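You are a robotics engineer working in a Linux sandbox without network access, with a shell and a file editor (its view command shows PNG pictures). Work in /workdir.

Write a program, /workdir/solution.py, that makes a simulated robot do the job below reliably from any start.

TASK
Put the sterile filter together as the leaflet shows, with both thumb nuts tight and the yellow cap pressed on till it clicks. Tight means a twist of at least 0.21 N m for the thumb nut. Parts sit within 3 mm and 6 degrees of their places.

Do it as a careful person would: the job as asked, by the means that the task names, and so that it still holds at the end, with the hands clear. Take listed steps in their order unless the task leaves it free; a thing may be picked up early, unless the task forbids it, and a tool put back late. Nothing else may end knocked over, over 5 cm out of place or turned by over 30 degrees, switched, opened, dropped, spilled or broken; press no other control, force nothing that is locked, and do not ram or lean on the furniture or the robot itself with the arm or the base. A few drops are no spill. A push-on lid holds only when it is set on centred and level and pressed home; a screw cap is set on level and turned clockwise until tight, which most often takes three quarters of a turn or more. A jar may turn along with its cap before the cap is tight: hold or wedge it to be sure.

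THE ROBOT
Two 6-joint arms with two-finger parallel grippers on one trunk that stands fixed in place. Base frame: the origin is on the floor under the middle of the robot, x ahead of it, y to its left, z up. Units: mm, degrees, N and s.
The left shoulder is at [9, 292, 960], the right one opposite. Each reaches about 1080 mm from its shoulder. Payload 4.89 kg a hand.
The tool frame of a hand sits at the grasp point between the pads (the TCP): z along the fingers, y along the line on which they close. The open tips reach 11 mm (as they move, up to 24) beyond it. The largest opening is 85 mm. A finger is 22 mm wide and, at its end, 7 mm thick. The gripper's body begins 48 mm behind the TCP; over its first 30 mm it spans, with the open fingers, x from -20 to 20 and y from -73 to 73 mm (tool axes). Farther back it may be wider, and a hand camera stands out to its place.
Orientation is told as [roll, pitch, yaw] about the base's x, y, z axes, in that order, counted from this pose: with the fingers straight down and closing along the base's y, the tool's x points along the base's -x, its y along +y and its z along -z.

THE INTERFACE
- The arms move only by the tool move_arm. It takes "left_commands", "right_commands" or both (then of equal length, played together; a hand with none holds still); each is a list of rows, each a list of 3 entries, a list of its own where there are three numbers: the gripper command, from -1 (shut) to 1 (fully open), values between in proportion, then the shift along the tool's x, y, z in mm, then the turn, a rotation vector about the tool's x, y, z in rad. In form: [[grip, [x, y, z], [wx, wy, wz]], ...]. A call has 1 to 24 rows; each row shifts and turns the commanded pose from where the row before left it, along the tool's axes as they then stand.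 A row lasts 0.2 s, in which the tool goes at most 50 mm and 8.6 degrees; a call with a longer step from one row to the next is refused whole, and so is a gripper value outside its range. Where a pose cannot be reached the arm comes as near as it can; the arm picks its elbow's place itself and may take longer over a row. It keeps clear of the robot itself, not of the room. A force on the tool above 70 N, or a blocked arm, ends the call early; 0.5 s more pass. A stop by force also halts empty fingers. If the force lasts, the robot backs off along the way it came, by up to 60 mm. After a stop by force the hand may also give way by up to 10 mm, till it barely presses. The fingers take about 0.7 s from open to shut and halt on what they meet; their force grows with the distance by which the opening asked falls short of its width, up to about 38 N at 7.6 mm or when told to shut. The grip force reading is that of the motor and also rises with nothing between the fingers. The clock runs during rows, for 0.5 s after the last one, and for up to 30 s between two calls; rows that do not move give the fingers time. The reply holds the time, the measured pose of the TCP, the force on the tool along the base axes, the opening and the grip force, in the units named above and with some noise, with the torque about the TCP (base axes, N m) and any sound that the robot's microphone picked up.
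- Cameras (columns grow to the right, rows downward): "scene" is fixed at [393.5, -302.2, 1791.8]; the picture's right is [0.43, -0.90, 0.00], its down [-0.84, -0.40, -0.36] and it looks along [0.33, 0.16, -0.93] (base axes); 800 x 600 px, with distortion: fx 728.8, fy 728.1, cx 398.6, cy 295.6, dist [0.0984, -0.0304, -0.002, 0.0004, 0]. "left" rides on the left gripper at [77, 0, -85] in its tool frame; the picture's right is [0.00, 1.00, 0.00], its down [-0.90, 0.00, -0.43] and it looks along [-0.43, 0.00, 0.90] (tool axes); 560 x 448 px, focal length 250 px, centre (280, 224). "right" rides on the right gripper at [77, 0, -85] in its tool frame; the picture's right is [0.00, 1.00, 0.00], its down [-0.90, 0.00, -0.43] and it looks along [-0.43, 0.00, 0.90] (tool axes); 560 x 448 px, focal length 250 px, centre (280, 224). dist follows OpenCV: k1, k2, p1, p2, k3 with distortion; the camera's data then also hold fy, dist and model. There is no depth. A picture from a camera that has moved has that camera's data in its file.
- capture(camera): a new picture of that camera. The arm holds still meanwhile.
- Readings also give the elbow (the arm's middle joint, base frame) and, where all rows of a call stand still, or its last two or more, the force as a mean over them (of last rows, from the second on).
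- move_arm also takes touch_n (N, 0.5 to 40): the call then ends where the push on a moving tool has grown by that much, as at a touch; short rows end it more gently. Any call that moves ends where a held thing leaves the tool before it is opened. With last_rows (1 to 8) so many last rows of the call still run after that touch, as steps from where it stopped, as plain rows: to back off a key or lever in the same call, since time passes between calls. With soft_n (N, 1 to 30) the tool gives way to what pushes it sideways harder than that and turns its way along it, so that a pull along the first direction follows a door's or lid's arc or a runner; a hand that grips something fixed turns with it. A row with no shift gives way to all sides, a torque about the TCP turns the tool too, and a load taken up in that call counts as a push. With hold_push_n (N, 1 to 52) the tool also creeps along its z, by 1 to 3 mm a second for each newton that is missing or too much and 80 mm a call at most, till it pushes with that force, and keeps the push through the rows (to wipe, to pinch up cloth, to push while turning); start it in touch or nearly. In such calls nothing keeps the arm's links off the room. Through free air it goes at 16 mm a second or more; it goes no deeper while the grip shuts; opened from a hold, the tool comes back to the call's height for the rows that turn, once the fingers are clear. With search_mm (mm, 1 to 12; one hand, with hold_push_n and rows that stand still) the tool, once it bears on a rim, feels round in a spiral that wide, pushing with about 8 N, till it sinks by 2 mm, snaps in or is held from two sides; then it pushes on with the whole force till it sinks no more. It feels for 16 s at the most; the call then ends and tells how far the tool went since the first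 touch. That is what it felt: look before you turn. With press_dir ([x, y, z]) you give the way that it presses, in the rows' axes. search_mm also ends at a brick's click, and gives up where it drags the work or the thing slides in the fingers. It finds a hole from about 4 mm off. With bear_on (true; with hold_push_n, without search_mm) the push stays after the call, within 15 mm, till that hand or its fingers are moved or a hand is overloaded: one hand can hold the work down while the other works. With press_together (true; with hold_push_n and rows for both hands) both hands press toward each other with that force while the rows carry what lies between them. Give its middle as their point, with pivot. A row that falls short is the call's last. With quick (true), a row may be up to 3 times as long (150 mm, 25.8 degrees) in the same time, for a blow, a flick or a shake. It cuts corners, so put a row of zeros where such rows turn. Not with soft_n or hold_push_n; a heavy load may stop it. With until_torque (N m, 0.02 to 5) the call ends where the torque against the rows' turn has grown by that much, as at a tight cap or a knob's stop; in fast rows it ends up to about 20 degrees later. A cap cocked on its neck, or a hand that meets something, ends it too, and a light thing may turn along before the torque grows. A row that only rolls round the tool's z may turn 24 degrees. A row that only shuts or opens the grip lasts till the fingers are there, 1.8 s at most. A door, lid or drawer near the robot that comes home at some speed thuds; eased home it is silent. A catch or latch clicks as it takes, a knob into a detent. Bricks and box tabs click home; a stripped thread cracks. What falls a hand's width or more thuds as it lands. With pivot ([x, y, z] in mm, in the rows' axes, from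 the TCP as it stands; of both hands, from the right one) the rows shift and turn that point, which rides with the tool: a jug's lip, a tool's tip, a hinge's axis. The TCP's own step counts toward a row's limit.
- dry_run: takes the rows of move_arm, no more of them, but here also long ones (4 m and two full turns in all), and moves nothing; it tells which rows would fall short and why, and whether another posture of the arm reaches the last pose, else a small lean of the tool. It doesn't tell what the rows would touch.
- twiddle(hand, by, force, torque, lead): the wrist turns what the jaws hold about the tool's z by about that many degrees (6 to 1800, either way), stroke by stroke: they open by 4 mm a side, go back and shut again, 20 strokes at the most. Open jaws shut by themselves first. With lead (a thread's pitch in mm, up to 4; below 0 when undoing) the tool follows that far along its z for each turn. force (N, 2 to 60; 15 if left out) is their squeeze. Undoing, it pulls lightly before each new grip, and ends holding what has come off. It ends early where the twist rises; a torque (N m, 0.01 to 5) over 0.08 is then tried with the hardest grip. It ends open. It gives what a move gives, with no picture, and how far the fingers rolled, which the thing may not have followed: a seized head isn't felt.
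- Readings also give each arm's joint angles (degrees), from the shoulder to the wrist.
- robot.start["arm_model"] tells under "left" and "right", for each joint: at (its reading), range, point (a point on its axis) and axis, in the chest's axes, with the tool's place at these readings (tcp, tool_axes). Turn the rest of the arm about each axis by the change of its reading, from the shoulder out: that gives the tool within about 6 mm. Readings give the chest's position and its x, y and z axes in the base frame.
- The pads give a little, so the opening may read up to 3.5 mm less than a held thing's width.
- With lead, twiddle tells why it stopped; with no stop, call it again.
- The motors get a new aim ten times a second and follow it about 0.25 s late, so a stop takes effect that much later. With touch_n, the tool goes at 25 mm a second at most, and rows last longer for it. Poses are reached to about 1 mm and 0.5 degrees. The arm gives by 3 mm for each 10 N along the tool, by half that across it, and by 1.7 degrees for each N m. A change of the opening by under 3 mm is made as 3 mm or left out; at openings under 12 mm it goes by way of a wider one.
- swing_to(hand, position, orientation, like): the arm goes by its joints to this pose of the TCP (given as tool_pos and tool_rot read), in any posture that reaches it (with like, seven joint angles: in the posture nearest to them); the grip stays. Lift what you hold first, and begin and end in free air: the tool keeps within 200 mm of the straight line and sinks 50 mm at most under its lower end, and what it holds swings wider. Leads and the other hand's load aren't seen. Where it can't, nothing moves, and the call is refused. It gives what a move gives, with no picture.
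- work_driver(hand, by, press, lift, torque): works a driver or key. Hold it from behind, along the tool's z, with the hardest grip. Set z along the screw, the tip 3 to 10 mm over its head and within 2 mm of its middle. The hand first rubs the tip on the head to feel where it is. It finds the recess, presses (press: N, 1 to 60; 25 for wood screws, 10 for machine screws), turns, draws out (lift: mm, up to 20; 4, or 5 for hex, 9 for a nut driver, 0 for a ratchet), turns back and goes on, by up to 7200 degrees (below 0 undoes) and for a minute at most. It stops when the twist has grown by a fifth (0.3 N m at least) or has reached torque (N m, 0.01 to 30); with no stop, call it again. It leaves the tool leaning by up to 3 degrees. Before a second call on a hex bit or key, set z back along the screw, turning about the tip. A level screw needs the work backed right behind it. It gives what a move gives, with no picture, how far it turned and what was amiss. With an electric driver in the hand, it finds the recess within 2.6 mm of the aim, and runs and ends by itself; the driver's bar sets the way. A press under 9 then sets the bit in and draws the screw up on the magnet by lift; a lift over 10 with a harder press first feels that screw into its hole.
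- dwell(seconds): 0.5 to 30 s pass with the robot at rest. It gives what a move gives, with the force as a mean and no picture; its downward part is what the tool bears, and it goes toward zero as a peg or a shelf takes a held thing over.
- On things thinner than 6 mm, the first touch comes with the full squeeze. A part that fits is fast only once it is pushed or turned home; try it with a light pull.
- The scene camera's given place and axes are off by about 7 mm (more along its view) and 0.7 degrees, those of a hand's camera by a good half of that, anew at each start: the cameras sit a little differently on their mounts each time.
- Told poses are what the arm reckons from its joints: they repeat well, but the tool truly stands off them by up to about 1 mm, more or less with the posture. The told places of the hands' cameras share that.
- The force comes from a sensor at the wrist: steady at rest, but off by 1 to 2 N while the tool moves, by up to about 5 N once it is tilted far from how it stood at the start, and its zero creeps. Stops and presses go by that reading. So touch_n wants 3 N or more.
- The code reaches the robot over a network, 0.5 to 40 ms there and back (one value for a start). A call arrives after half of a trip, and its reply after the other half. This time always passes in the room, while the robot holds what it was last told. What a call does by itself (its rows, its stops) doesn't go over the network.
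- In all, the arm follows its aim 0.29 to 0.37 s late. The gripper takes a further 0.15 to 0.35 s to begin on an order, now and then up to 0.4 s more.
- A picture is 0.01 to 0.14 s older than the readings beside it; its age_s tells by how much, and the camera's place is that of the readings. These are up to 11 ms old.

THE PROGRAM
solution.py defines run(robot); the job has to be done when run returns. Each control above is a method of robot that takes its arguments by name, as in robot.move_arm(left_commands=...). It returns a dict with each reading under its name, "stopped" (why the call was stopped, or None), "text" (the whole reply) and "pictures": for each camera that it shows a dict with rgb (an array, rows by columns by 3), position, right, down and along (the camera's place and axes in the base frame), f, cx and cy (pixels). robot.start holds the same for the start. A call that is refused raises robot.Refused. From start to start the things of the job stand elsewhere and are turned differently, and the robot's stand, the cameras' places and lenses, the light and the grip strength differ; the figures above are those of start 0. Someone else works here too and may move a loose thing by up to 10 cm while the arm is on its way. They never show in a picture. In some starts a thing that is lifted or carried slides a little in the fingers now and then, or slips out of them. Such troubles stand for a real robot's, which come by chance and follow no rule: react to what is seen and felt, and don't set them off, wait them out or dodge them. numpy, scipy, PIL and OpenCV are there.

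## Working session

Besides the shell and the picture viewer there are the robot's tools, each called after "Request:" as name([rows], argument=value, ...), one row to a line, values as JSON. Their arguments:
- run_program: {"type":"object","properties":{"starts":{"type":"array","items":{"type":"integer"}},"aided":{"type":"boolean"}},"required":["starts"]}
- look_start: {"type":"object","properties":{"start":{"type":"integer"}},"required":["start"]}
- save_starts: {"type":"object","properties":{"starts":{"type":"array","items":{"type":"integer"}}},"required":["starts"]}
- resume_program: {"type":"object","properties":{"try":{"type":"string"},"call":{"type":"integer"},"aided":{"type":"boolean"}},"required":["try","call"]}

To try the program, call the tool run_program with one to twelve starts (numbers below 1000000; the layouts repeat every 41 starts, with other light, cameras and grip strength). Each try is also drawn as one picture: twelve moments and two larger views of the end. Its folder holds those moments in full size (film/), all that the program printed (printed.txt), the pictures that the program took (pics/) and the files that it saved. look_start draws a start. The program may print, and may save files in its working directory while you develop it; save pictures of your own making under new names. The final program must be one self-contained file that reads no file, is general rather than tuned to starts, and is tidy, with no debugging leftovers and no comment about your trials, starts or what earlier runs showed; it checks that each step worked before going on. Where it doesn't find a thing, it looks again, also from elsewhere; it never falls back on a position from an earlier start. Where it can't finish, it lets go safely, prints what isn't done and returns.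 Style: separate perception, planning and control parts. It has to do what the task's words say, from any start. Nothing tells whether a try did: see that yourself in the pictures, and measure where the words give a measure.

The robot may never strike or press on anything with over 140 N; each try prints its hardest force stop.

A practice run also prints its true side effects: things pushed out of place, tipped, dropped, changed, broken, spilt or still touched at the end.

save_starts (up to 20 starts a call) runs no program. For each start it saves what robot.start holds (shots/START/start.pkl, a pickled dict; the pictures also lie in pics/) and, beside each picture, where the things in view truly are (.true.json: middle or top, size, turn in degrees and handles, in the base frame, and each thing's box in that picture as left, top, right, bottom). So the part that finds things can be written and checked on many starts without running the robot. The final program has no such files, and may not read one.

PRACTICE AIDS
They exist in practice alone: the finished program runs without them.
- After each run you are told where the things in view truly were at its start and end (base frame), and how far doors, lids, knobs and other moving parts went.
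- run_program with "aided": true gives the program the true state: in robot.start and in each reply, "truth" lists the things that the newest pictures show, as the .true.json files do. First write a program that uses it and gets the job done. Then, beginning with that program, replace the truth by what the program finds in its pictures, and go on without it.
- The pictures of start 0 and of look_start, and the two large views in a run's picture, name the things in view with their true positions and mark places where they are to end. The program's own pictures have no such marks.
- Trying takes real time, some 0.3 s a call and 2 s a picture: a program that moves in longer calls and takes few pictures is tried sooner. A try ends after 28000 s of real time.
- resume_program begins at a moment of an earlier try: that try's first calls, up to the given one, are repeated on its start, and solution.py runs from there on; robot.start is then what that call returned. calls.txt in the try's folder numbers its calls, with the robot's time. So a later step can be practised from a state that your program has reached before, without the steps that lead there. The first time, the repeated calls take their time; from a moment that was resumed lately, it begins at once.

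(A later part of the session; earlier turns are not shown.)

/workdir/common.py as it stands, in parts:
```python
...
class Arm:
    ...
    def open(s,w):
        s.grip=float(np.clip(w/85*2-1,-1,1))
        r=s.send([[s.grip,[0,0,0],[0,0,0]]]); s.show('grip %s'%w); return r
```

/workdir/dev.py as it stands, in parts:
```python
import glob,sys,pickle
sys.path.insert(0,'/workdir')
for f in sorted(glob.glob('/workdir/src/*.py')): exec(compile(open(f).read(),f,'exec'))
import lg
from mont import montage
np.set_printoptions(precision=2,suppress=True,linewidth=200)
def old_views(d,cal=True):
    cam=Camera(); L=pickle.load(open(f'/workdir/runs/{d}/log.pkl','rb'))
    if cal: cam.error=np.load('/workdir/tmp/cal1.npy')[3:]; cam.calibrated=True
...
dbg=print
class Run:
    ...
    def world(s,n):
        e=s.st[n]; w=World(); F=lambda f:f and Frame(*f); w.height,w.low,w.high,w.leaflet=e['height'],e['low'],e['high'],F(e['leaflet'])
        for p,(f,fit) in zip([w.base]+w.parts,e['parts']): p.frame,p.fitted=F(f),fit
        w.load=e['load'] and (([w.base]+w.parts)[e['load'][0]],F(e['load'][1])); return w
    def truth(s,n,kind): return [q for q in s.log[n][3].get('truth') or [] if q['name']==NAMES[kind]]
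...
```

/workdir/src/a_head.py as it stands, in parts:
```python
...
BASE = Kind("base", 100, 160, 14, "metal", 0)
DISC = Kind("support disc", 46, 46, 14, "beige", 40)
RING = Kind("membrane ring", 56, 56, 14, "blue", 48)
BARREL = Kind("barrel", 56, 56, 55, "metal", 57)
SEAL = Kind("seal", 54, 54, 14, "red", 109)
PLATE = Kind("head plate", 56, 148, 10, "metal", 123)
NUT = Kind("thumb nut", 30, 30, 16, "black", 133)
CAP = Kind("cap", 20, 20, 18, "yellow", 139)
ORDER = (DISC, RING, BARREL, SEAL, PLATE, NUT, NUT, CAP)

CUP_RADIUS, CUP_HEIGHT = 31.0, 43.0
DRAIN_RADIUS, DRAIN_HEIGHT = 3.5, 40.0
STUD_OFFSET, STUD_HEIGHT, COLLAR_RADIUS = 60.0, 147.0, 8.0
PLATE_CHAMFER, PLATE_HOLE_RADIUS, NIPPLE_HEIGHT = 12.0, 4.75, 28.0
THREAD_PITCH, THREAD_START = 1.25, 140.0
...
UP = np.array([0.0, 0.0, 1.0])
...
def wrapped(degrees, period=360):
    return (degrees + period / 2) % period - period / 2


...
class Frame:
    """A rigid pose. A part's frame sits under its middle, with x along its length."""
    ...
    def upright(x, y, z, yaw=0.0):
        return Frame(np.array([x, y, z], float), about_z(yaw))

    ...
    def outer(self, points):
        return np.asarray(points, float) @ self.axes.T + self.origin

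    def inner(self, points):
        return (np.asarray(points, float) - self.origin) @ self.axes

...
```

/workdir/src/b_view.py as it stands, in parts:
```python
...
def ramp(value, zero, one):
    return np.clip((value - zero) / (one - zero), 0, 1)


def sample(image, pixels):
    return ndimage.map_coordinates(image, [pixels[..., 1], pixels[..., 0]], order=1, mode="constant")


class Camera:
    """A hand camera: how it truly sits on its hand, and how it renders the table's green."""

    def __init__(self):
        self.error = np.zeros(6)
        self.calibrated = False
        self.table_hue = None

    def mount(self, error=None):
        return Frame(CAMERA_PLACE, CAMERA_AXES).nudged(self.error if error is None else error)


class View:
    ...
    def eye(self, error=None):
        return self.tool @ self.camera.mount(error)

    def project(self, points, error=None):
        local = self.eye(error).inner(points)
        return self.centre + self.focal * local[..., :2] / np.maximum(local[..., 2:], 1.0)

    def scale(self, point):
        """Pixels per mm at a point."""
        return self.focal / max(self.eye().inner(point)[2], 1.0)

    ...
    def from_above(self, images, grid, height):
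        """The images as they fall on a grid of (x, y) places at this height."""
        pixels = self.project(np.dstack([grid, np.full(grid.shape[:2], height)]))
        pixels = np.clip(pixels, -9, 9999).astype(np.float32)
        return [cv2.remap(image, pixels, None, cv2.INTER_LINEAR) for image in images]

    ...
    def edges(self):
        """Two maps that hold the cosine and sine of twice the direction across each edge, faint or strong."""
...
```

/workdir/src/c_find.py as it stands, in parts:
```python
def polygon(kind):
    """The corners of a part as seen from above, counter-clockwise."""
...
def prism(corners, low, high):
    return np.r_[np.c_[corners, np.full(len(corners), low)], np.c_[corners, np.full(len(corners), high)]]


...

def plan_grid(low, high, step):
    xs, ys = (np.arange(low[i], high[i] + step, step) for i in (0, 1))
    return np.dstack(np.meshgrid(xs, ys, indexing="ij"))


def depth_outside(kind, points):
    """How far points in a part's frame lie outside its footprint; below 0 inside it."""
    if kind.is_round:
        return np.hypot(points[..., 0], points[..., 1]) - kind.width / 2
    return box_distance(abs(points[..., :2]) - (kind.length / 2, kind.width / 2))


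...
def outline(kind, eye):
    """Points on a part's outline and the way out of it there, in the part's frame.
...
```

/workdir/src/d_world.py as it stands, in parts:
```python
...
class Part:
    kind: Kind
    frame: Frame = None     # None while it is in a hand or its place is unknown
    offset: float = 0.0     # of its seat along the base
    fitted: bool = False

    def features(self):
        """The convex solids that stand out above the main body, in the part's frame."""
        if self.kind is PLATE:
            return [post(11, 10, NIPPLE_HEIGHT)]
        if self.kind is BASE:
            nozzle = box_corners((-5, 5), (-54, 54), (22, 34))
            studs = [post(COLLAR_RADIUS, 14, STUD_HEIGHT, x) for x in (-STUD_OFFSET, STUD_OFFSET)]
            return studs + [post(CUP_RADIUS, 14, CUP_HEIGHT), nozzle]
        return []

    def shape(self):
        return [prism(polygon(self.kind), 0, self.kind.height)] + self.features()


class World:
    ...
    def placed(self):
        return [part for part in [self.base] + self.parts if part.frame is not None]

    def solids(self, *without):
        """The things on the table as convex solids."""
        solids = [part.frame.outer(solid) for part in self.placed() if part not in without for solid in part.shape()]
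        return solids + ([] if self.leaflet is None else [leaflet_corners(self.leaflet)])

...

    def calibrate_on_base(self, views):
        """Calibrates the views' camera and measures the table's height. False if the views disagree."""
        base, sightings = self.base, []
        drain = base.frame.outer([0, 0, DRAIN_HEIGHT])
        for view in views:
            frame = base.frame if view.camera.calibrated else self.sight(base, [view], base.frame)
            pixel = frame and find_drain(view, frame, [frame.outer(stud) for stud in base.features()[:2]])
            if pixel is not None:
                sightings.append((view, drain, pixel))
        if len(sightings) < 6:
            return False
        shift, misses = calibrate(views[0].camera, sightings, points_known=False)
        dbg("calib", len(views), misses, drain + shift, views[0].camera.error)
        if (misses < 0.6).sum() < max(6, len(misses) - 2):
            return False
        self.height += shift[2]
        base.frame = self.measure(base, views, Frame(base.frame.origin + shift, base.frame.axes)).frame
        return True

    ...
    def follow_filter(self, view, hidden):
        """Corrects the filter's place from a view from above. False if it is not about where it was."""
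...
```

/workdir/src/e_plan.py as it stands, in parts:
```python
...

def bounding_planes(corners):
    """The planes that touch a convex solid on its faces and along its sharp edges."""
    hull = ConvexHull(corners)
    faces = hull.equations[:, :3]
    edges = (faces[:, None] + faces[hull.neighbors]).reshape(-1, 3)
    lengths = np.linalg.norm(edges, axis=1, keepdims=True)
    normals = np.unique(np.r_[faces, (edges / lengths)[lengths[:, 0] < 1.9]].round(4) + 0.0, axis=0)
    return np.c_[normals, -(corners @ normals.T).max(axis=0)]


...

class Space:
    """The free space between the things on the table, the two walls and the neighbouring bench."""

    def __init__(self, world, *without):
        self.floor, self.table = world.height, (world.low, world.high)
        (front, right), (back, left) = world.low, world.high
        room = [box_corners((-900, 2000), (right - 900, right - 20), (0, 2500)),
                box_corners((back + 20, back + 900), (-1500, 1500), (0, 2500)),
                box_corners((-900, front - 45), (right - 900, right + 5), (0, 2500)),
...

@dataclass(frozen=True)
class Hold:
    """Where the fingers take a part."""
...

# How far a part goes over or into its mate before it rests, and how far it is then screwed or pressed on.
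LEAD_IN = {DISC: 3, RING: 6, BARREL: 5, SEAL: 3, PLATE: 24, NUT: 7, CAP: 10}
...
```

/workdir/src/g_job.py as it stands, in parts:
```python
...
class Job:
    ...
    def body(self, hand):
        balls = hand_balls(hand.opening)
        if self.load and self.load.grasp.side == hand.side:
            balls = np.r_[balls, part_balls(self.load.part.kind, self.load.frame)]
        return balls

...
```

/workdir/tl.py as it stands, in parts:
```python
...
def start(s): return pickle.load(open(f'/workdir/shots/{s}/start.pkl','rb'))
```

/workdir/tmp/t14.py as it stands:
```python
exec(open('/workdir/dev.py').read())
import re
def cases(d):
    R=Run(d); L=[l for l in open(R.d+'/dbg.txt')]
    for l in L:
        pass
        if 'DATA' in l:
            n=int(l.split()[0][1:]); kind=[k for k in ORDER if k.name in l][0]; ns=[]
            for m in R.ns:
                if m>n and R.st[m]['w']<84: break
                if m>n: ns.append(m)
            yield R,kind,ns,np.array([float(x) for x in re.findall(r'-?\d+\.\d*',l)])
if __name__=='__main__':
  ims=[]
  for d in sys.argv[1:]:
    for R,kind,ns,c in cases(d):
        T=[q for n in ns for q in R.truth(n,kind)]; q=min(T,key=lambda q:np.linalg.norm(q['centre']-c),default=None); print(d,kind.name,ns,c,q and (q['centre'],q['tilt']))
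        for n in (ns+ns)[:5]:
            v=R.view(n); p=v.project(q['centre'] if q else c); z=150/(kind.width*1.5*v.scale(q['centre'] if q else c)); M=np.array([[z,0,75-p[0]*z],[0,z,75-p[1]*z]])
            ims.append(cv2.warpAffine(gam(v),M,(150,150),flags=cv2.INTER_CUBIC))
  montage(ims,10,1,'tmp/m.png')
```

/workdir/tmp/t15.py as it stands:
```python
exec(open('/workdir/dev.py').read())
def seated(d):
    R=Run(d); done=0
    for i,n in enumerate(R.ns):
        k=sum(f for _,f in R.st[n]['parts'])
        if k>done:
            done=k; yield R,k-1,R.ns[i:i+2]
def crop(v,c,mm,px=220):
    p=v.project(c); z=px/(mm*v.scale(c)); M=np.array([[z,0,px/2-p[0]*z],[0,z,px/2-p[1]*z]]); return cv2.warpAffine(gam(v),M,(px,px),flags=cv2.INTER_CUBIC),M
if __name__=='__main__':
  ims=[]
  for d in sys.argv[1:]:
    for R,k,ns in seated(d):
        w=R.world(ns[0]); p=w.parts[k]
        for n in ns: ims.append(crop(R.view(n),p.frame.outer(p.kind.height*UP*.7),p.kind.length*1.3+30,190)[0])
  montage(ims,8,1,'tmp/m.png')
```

```bash
cd /workdir; mkdir -p bak && cp -r src bak/src_0700; cat > src/c_pose.py <<'E'


# The circular edges of a round part, as (radius, height, which way the face looks). The first two
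# bound its body. Holes have a negative radius.
CIRCLES = {DISC: [(22.7, 13.7, 1), (22.7, 0.3, -1)],
           RING: [(27.7, 13.7, 1), (27.7, 0.3, -1), (-23.5, 13.5, 1), (-23.5, 0.5, -1)],
           BARREL: [(27.8, 54.5, 1), (27.8, 5, -1), (23, 0, -1), (-19.7, 54, 1), (-19, 0, -1)],
           SEAL: [(26.6, 13, 1), (26.6, 3, -1), (18.5, 0, -1), (-9.5, 13.5, 1), (-9.5, 0, -1)],
           NUT: [(14.9, 15.2, 1), (14.9, 6.2, -1), (7.5, 0, -1), (-3.6, 14.5, 1), (-4.2, 0.5, -1)],
           CAP: [(9.6, 16.3, 1), (9.6, 0.5, -1), (7.5, 18, 1), (-5.3, 0.8, -1)]}


def edge_model(kind, faces):
    """Points on the edges of these faces, the face's and the side's normals, and how far from behind they show."""
    if not kind.is_round:
        points, normals = outline(kind, UP)
        return points, np.tile(UP, (len(points), 1)), normals, np.ones(len(points))
    rows = []
    for index, (radius, height, face) in enumerate(CIRCLES[kind]):
        overhang = 2 if index < 2 else 0.5 * (radius > 0)
        rows += [(abs(radius) * way + height * UP, face * UP, np.sign(radius) * way, overhang)
                 for way in circle(1, 0, 28) if face in faces]
    return tuple(map(np.array, zip(*rows)))


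def in_front(solids, eye, point):
    """Those of the convex solids that may hide a thing at this point from the eye."""
    both = np.c_[np.r_[eye, 1], np.r_[point, 1]]
    heights = [bounding_planes(solid) @ both for solid in solids]
    return [solid for solid, over in zip(solids, heights) if over.min(axis=1).max() < 0 < over[:, 1].max()]


def agreement(view, layers, model, middles, axes, blur):
    """For each pose of an edge model: how many points show, lie along edges, and have the right colour."""
    points, face, side, overhang = model
    probes = np.concatenate([points, points + 0.2 * np.cross(face, side), points - 1.2 * (face + side)])
    at, beside, inside = np.split(view.project(probes @ axes.transpose(0, 2, 1) + middles[:, None]), 3, axis=1)
    layers = cv2.GaussianBlur(layers, (0, 0), blur)
    cosine, sine, _, clear = cv2.split(look_up(layers, at))
    sight = (view.eye().origin - middles)[:, None] @ axes - points
    on_face, on_side = ((sight * normal).sum(axis=2) / np.linalg.norm(sight, axis=2) for normal in (face, side))
    shows = ramp(np.maximum(on_face, np.minimum(on_side, on_face + overhang)), 0, 0.2) * ramp(clear, 0.6, 1)
    angle = 2 * np.arctan2(*(beside - at).transpose(2, 0, 1))
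    edge = (cosine * np.cos(angle) - sine * np.sin(angle)) * np.hypot(1, blur)
    colour = ramp(look_up(layers, inside)[..., 2], 0, 0.5)
    return np.sum([shows, shows * edge, shows * colour], axis=2)


def fit_pose(views, kind, starts, solids, spread, faces=(1, -1)):
    """A part's frame, from a random search round these frames, and whether the pictures bear it out."""
    middle, brood = kind.height / 2 * UP, 40
    points, *normals = edge_model(kind, faces)
    middles, axes = np.array([start.outer(middle) for start in starts]), np.array([start.axes for start in starts])
    layers = [np.dstack([view.edges(), view.likeness(kind.colour),
                         view.clear(in_front(solids, view.eye().origin, middles[0]))]) for view in views]
    colour_weight = 0.1 if kind.colour == "metal" else 0.7
    random = np.random.default_rng(0)
    for step in np.geomspace(spread, 0.15, 24):
        moves = random.normal(0, step, (len(middles), brood, 6)) * np.linspace(0, 1, brood)[:, None] ** 0.5
        turns = Rotation.from_rotvec(moves[..., 3:].reshape(-1, 3) * 2 / (kind.width, kind.length, kind.length))
        middles = np.repeat(middles, brood, axis=0) + moves[..., :3].reshape(-1, 3)
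        axes = np.repeat(axes, brood, axis=0) @ turns.as_matrix()
        shown, on_edge, in_colour = sum(
            agreement(view, layer, (points - middle, *normals), middles, axes, step * min(view.scale(middles[0]), 3) / 2)
            for view, layer in zip(views, layers))
        scores = (on_edge - 0.25 * shown - colour_weight * (shown - in_colour)).reshape(-1, brood)
        kept = np.argsort(-scores.max(axis=1))[:max(8, int(0.9 * len(scores)))]
        best = brood * kept + scores.argmax(axis=1)[kept]
        middles, axes = middles[best], axes[best]
    edge_share, colour_share = np.array([on_edge, in_colour])[:, best[0]] / max(shown[best[0]], 15 * len(views))
    borne_out = edge_share > 0.4 if kind.colour == "metal" else edge_share > 0.25 and colour_share > 0.65
    dbg("pose", kind.name, len(views), middles[0], axes[0][:, 2], "%.2f %.2f" % (edge_share, colour_share), borne_out)
    return Frame(middles[0] - axes[0] @ middle, axes[0]), borne_out


def turned_over(kind, frame):
    """The frame of a round part whose body fills the same room the other way up."""
    (_, top, _), (_, bottom, _) = CIRCLES[kind][:2]
    return frame @ Frame((top + bottom) * UP, np.diag([1.0, -1, -1]))


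def find_pose(views, kind, middle, solids):
    """The frame of a part that lies any way up with its middle near this point, or None."""
    if kind.is_round:
        turns = [(0, 0), (0, 180), *itertools.product(range(0, 360, 45), (45, 90, 135))]
    else:
        turns = [(yaw, 0) for yaw in range(0, 180, 8)]
    starts = [Frame(middle - axes[:, 2] * kind.height / 2, axes)
              for axes in Rotation.from_euler("ZY", turns, degrees=True).as_matrix()]
    frame, borne_out = fit_pose(views, kind, starts, solids, kind.length / 8)
    if kind in REVERSIBLE:
        frame = frame if frame.axes[2, 2] > 0 else turned_over(kind, frame)
    elif kind.is_round:
        frame, borne_out = fit_pose(views, kind, [frame, turned_over(kind, frame)] * 4, solids, 2.0)
    return frame if borne_out else None


def colour_blobs(views, kind, places, hidden):
    """Those of the places at which several views show a patch of a part's colour and size, best first."""
    votes, counts = np.zeros((2, len(places)))
    for view in views:
        clear = view.clear(hidden)
        likeness = view.likeness(kind.colour) * clear
        size = kind.width * view.focal / (view.eye().origin[2] - places[:, 2].min())
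        if kind is RING:
            likeness = cv2.morphologyEx(likeness, cv2.MORPH_CLOSE, np.ones((int(size) | 1,) * 2))
        patch = cv2.GaussianBlur(likeness, (0, 0), size / 5) - cv2.GaussianBlur(likeness, (0, 0), size)
        pixels = view.project(places)
        votes += np.maximum(sample(patch, pixels), 0)
        counts += sample(clear, pixels)
    scores, blobs = votes / (counts + 1), []
    while len(blobs) < 3 and scores.max() > 0.1:
        blobs.append(places[scores.argmax()])
        dbg("blob", kind.name, blobs[-1], "%.2f" % scores.max())
        scores[np.linalg.norm(places - blobs[-1], axis=1) < kind.width + 15] = 0
    return blobs
E
python3 - <<'E'
def sub(f,a,b,n=1):
    s=open(f).read(); assert a in s,(f,a); open(f,'w').write(s.replace(a,b) if n==0 else s.replace(a,b,n))
def cut(f,a,b):
    s=open(f).read(); i=s.index(a); j=s.index(b,i); open(f,'w').write(s[:i]+s[j:]); return s[i:j]
open('/workdir/ed.py','w').write('''
import glob
def F(f): return glob.glob('/workdir/src/'+f+'*.py')[0]
def sub(f,a,b,n=1):
    f=F(f); s=open(f).read(); assert a in s,(f,a); assert n==0 or s.count(a)==1,(s.count(a),a); open(f,'w').write(s.replace(a,b))
def cut(f,a,b,new=''):
    f=F(f); s=open(f).read(); i=s.index(a); j=s.index(b,i) if b else len(s); open(f,'w').write(s[:i]+new+s[j:]); return s[i:j]
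''')
import sys; sys.path.insert(0,'/workdir')
from ed import *
t=cut('e_','def bounding_planes','class Space')
sub('a_','@dataclass\nclass Frame',t+'@dataclass\nclass Frame')
sub('a_','ORDER = (DISC, RING, BARREL, SEAL, PLATE, NUT, NUT, CAP)\n','''ORDER = (DISC, RING, BARREL, SEAL, PLATE, NUT, NUT, CAP)
REVERSIBLE = (DISC, RING)
# How far a part goes over or into its mate before it rests, and how far it is then screwed or pressed on.
LEAD_IN = {DISC: 3, RING: 6, BARREL: 5, SEAL: 3, PLATE: 24, NUT: 7, CAP: 10}
SEAT_TRAVEL = {NUT: 7, CAP: 2}
''')
cut('e_','# How far a part goes over','@dataclass\nclass Seating')
sub('b_','''class Camera:''','''def look_up(image, pixels):
    """Like sample, but coarser and quicker, for a 2-D array of pixels."""
    return cv2.remap(image, np.clip(pixels, -9, 9999).astype(np.float32), None, cv2.INTER_LINEAR)


class Camera:''')
sub('b_','''        pixels = np.clip(pixels, -9, 9999).astype(np.float32)
        return [cv2.remap(image, pixels, None, cv2.INTER_LINEAR) for image in images]''','''        return [look_up(image, pixels) for image in images]''')
sub('d_','''    fitted: bool = False
''','''    fitted: bool = False
    tumbled: bool = False   # it may lie any way up, or on other things
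''')
sub('d_','''    def calibrate_on_base(''','''    def seek(self, part, views):
        """Points at which a tumbled part may lie, on the table or on the filter, likeliest first."""
        grid = plan_grid(self.low, self.high, 4).reshape(-1, 2)
        on_table = np.c_[grid, np.full(len(grid), self.height)]
        on_base = on_table[depth_outside(BASE, self.base.frame.inner(on_table)) < 10]
        places = np.concatenate([(on_table if z < 30 else on_base) + z * UP for z in range(9, 165, 6)])
        unlike = [other for other in self.placed() if other is part or other.kind.colour != part.kind.colour]
        return colour_blobs(views, part.kind, places, self.solids(*unlike))

    def note_pose(self, part, frame):
        """Takes in where a part was seen: on its seat, upright on the table, or neither."""
        kind, seat = part.kind, self.seat(part)
        top = seat.inner(frame.outer(kind.height * UP)) - kind.height * UP
        cocked = np.hypot(*frame.axes[2, :2] * (kind.length, kind.width)) / 2
        level = frame.axes[2, 2] > 0 and cocked < 3.5
        turned = 0 if kind.is_round else wrapped(frame.yaw - seat.yaw, 180)
        travel = SEAT_TRAVEL.get(kind, 0)
        over_table = lowest_point(kind, frame) - self.height
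        part.fitted = level and np.hypot(*top[:2]) < 2.8 and -4 < top[2] < travel + 3 and abs(turned) < 4
        part.tumbled = not part.fitted and not (level and over_table < 3)
        dbg("noted", kind.name, top, "%.1f %.1f" % (cocked, over_table), part.fitted, part.tumbled)
        if part.fitted:
            part.frame = seat @ Frame(np.clip(top[2], 0, travel) * UP)
        elif part.tumbled:
            part.frame = Frame(frame.origin - over_table * (over_table < 3) * UP, frame.axes)
        else:
            part.frame = Frame.upright(*frame.outer(kind.height * UP)[:2], self.height, frame.yaw)

    def calibrate_on_base(''')
sub('c_find','def plan_grid(','''def lowest_point(kind, frame):
    return frame.outer(prism(polygon(kind), 0, kind.height))[:, 2].min()


def plan_grid(''')
E
cat > tmp/t16.py <<'E'
exec(open('/workdir/tmp/t14.py').read().split("if __name__")[0]); exec(open('/workdir/tmp/t15.py').read().split("if __name__")[0].split('\n',1)[1])
import time
def show(v,kind,f,c=None,px=150):
    im,M=crop(v,f.outer(kind.height/2*UP) if c is None else c,kind.length*1.5,px); P,A,B,S=edge_model(kind,(1,-1)); s=f.inner(v.eye().origin)-P
    for p in v.project(f.outer(P[np.maximum((s*A).sum(1),(s*B).sum(1)*(S>.9))>0])): cv2.circle(im,tuple((M@[*p,1]).round().astype(int)),1,(255,0,255),-1)
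    return im
def tilt(f): return np.degrees(np.arccos(f.axes[2,2]))
LOG=[]; dbg=lambda *a:LOG.append(a)
if __name__=='__main__':
  for d in sys.argv[1:]:
    for R,kind,ns,c in cases(d):
        ns=ns[:5]; T=[q for n in ns for q in R.truth(n,kind)]; q=min(T,key=lambda q:np.linalg.norm(q['centre']-c),default=None)
        w=R.world(ns[0]); vs=[R.view(n) for n in ns]; c=np.array(q['centre']); t=time.time()
        p=min([p for p in w.parts if p.kind is kind],key=lambda p:0 if p.frame is None else np.linalg.norm(p.frame.origin-c)); p.frame=None; LOG.clear(); B=w.seek(p,vs); S=[l[-1] for l in LOG]
        print(d,kind.name,q['tilt'],c)
        for b,s in zip(B,S):
            f=find_pose(vs,kind,b,w.solids(p)); print('    ',(b-c).round(),s,LOG[-1][-2],f and ('%.0f'%tilt(f),(f.outer(kind.height/2*UP)-c).round(1).tolist()))
E
python3 tmp/t16.py 019_start19 019_start54 019_start48 019_start45
cat > tmp/t18.py <<'E'
exec(open('/workdir/tmp/t16.py').read().split("if __name__==")[0])
out={}
for d in sys.argv[1:]:
    for R,k,ns in seated(d):
        w=R.world(ns[1]); p=w.parts[k]; vs=[R.view(n) for n in ns]; kind=p.kind; w.follow_filter(vs[1],[])
        f,ok=fit_pose(vs,kind,[p.frame]*8,w.solids(p),3,(1,)); w.note_pose(p,f)
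        out.setdefault(k,[]).append('%s %s %s %s'%(LOG[-1][2].round(1),LOG[-1][3].split()[0],LOG[-2][-2],'' if ok and p.fitted else 'BAD'))
for k in out: print(ORDER[k].name[-6:],' | '.join(out[k]))
E
python3 tmp/t18.py 016_start13 016_start4 016_start22 016_start60
```

```text
019_start19 support disc 90 [ 722. -310.  763.]
     [-2.  2.  3.] 0.54 0.34 0.97 ('90', [-0.2, 0.0, -0.8])
     [ -6.  62. 111.] 0.44 0.07 0.12 None
     [-166.  -10.   -3.] 0.34 0.17 0.69 None
019_start19 membrane ring 90 [674.  -9. 768.]
     [-2. -3. -2.] 0.58 0.63 1.00 ('89', [-0.7, -0.7, -1.0])
019_start19 membrane ring 180 [661. -10. 747.]
     [-1. -2.  1.] 0.68 0.63 1.00 ('3', [-0.0, -1.4, -2.7])
019_start19 thumb nut 90 [ 657. -443.  755.]
     [-1. -1. -1.] 0.52 0.50 0.85 ('90', [-0.8, -0.3, -0.9])
     [-85. 167.  11.] 0.22 0.36 0.49 None
     [-101.  219.   -1.] 0.18 0.36 0.39 None
019_start19 thumb nut 180 [ 643. -447.  748.]
     [ 1. -1.  0.] 0.62 0.63 0.95 ('179', [-0.3, -0.4, -1.2])
     [-75. 171.  18.] 0.20 0.29 0.39 None
     [-87. 211.   0.] 0.18 0.40 0.60 None
019_start19 cap 90 [ 656. -367.  750.]
     [ 0. -1. -2.] 0.68 0.50 1.00 ('91', [-1.0, -0.2, -1.2])
019_start19 cap 180 [ 660. -367.  749.]
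     [ 0. -1. -1.] 0.68 0.67 1.00 ('180', [-0.7, -0.2, -1.0])
019_start54 barrel 90 [751. 127. 768.]
     [-119.   49.   -7.] 0.52 0.39 0.22 None
     [93. 53. -7.] 0.44 0.56 0.48 ('37', [103.3, 75.9, -14.8])
     [ 5. 17. -1.] 0.41 0.45 0.48 ('90', [-0.4, 1.0, -0.7])
019_start54 seal 13 [ 769. -213.  807.]
     [-5.  1.  8.] 0.60 0.72 0.99 ('13', [-0.0, 0.7, 0.2])
     [ 47. -39.  92.] 0.33 0.21 0.23 None
     [47. 45. 92.] 0.30 0.05 0.15 None
019_start54 head plate 143 [ 394. -152.   13.]
     [278. -64. 748.] 0.58 0.29 0.16 None
     [478. 332. 754.] 0.51 0.69 0.24 ('28', [490.3, 337.9, 717.9])
     [ 530. -468.  754.] 0.38 0.48 0.14 ('29', [510.7, -497.5, 715.4])
019_start54 thumb nut 180 [ 677. -378.  748.]
     [-1.  2.  1.] 0.63 0.59 0.90 ('177', [0.0, -0.3, -0.9])
     [-53. 290.  19.] 0.24 0.29 0.52 None
     [-65. 466.  13.] 0.20 0.32 0.46 None
019_start54 thumb nut 0 [659. -82. 748.]
     [1. 2. 1.] 0.53 0.69 0.88 ('9', [1.2, -0.0, 0.6])
     [  17. -294.    1.] 0.52 0.57 0.80 ('179', [18.1, -296.4, -0.9])
     [ 137. -198.  151.] 0.38 0.04 0.00 None
019_start54 cap 180 [ 818. -250.  764.]
     [ 2. -2.  3.] 0.66 0.56 0.96 ('179', [0.6, 0.3, -0.3])
     [18. 26. 57.] 0.23 0.23 0.19 None
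     [-70.  14. 135.] 0.21 0.08 0.16 None
019_start48 thumb nut 90 [ 757. -424.  755.]
     [-1.  0.  6.] 0.53 0.51 0.77 ('88', [-0.0, -0.2, -0.2])
     [ 99. 240. 120.] 0.21 0.15 0.25 None
     [ 51. 276. 144.] 0.19 0.14 0.05 None
019_start48 thumb nut 0 [ 838. -399.  748.]
     [ 2. -1.  1.] 0.58 0.75 0.92 ('3', [0.1, 0.5, 0.7])
     [-82. -25.  13.] 0.53 0.49 0.70 ('90', [-81.0, -24.9, 6.3])
     [-186.  307.   19.] 0.27 0.43 0.71 ('90', [-183.3, 309.3, 35.4])
019_start48 cap 0 [ 834. -182.  882.]
     [-2.  2. -7.] 0.58 0.61 0.98 ('1', [-0.0, 0.1, -0.8])
     [ 22. -14.  17.] 0.19 0.31 0.90 ('90', [0.1, -0.6, -1.3])
     [  46. -122. -115.] 0.17 0.03 0.00 None
019_start45 thumb nut 0 [ 910. -557.  748.]
     [-258.  465.    2.] 0.27 0.23 0.36 None
     [-258.  225.    2.] 0.26 0.29 0.65 ('58', [-256.1, 219.4, -3.1])
     [-254.  397.    8.] 0.23 0.02 0.64 None
019_start45 thumb nut 0 [ 208. -141.    8.]
     [444. 225. 748.] 0.32 0.39 0.66 ('49', [454.3, 235.6, 744.5])
     [464.  81. 760.] 0.29 0.25 0.68 None
     [456. 173. 760.] 0.26 0.36 0.54 None
019_start45 cap 90 [ 676. -289.  750.]
     [ 0.  1. -0.] 0.66 0.50 0.99 ('92', [0.3, 0.1, 0.3])
     [144. -47. 150.] 0.16 0.07 0.00 None
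     [136.  45. 144.] 0.14 0.25 0.00 None
t disc [-0.3  1.3  2.5] 0.3 0.53 0.99  | [-0.2  1.1  2.4] 1.5 0.51 0.97  | [-0.9  0.5  2.6] 0.7 0.61 0.99  | [-0.2  1.4  1. ] 3.4 0.54 0.98 
e ring [ 0.4 -0.7 -1.7] 0.2 0.69 1.00  | [ 0.  -0.8 -1.6] 0.4 0.66 1.00  | [ 1.  -0.5 -3. ] 2.6 0.65 1.00  | [ 0.7 -0.5 -1.6] 1.2 0.65 1.00 
barrel [0.  0.3 0. ] 0.3 0.76 1.00  | [-0.7 -0.2  0.3] 1.6 0.72 1.00  | [ 1.  -0.2 -1.6] 1.2 0.66 1.00  | [ 0.3  0.3 -1.1] 0.4 0.68 1.00 
seal [-0.2  0.2 -0.3] 0.1 0.86 1.00  | [-0.9  0.2 -0.6] 0.7 0.78 1.00  | [ 0.   0.3 -2.1] 1.0 0.80 1.00  | [-0.1  0.8 -0.5] 0.2 0.80 1.00 
 plate [ 1.4 -0.2 -2.5] 0.7 0.65 1.00  | [-1.1 -0.9 -2. ] 2.9 0.65 1.00  | [ 0.3  0.7 -2.4] 1.6 0.67 1.00  | [ 0.1  0.8 -2.2] 1.1 0.59 1.00 
mb nut [ 0.3  0.3 -0.8] 1.5 0.71 1.00  | [ 0.6  0.2 -0.8] 0.9 0.74 1.00  | [ 0.6 -0.1 -1.1] 0.8 0.81 0.99  | [-0.   0.3 -1.5] 1.1 0.76 1.00 
mb nut [ 0.3  0.2 -0.4] 1.4 0.75 1.00  | [ 0.9  0.8 -1.1] 1.2 0.77 1.00  | [ 0.1  0.7 -1.1] 0.6 0.79 1.00  | [-0.  -0.  -0.7] 0.4 0.80 1.00 
cap [ 0.7 -0.2  0.3] 0.6 0.63 1.00  | [ 0.4 -0.1  0.1] 0.4 0.54 1.00  | [-0.7  0.4  0.5] 0.5 0.56 1.00  | [-0.5  0.7 -0.3] 0.4 0.57 0.99 
```

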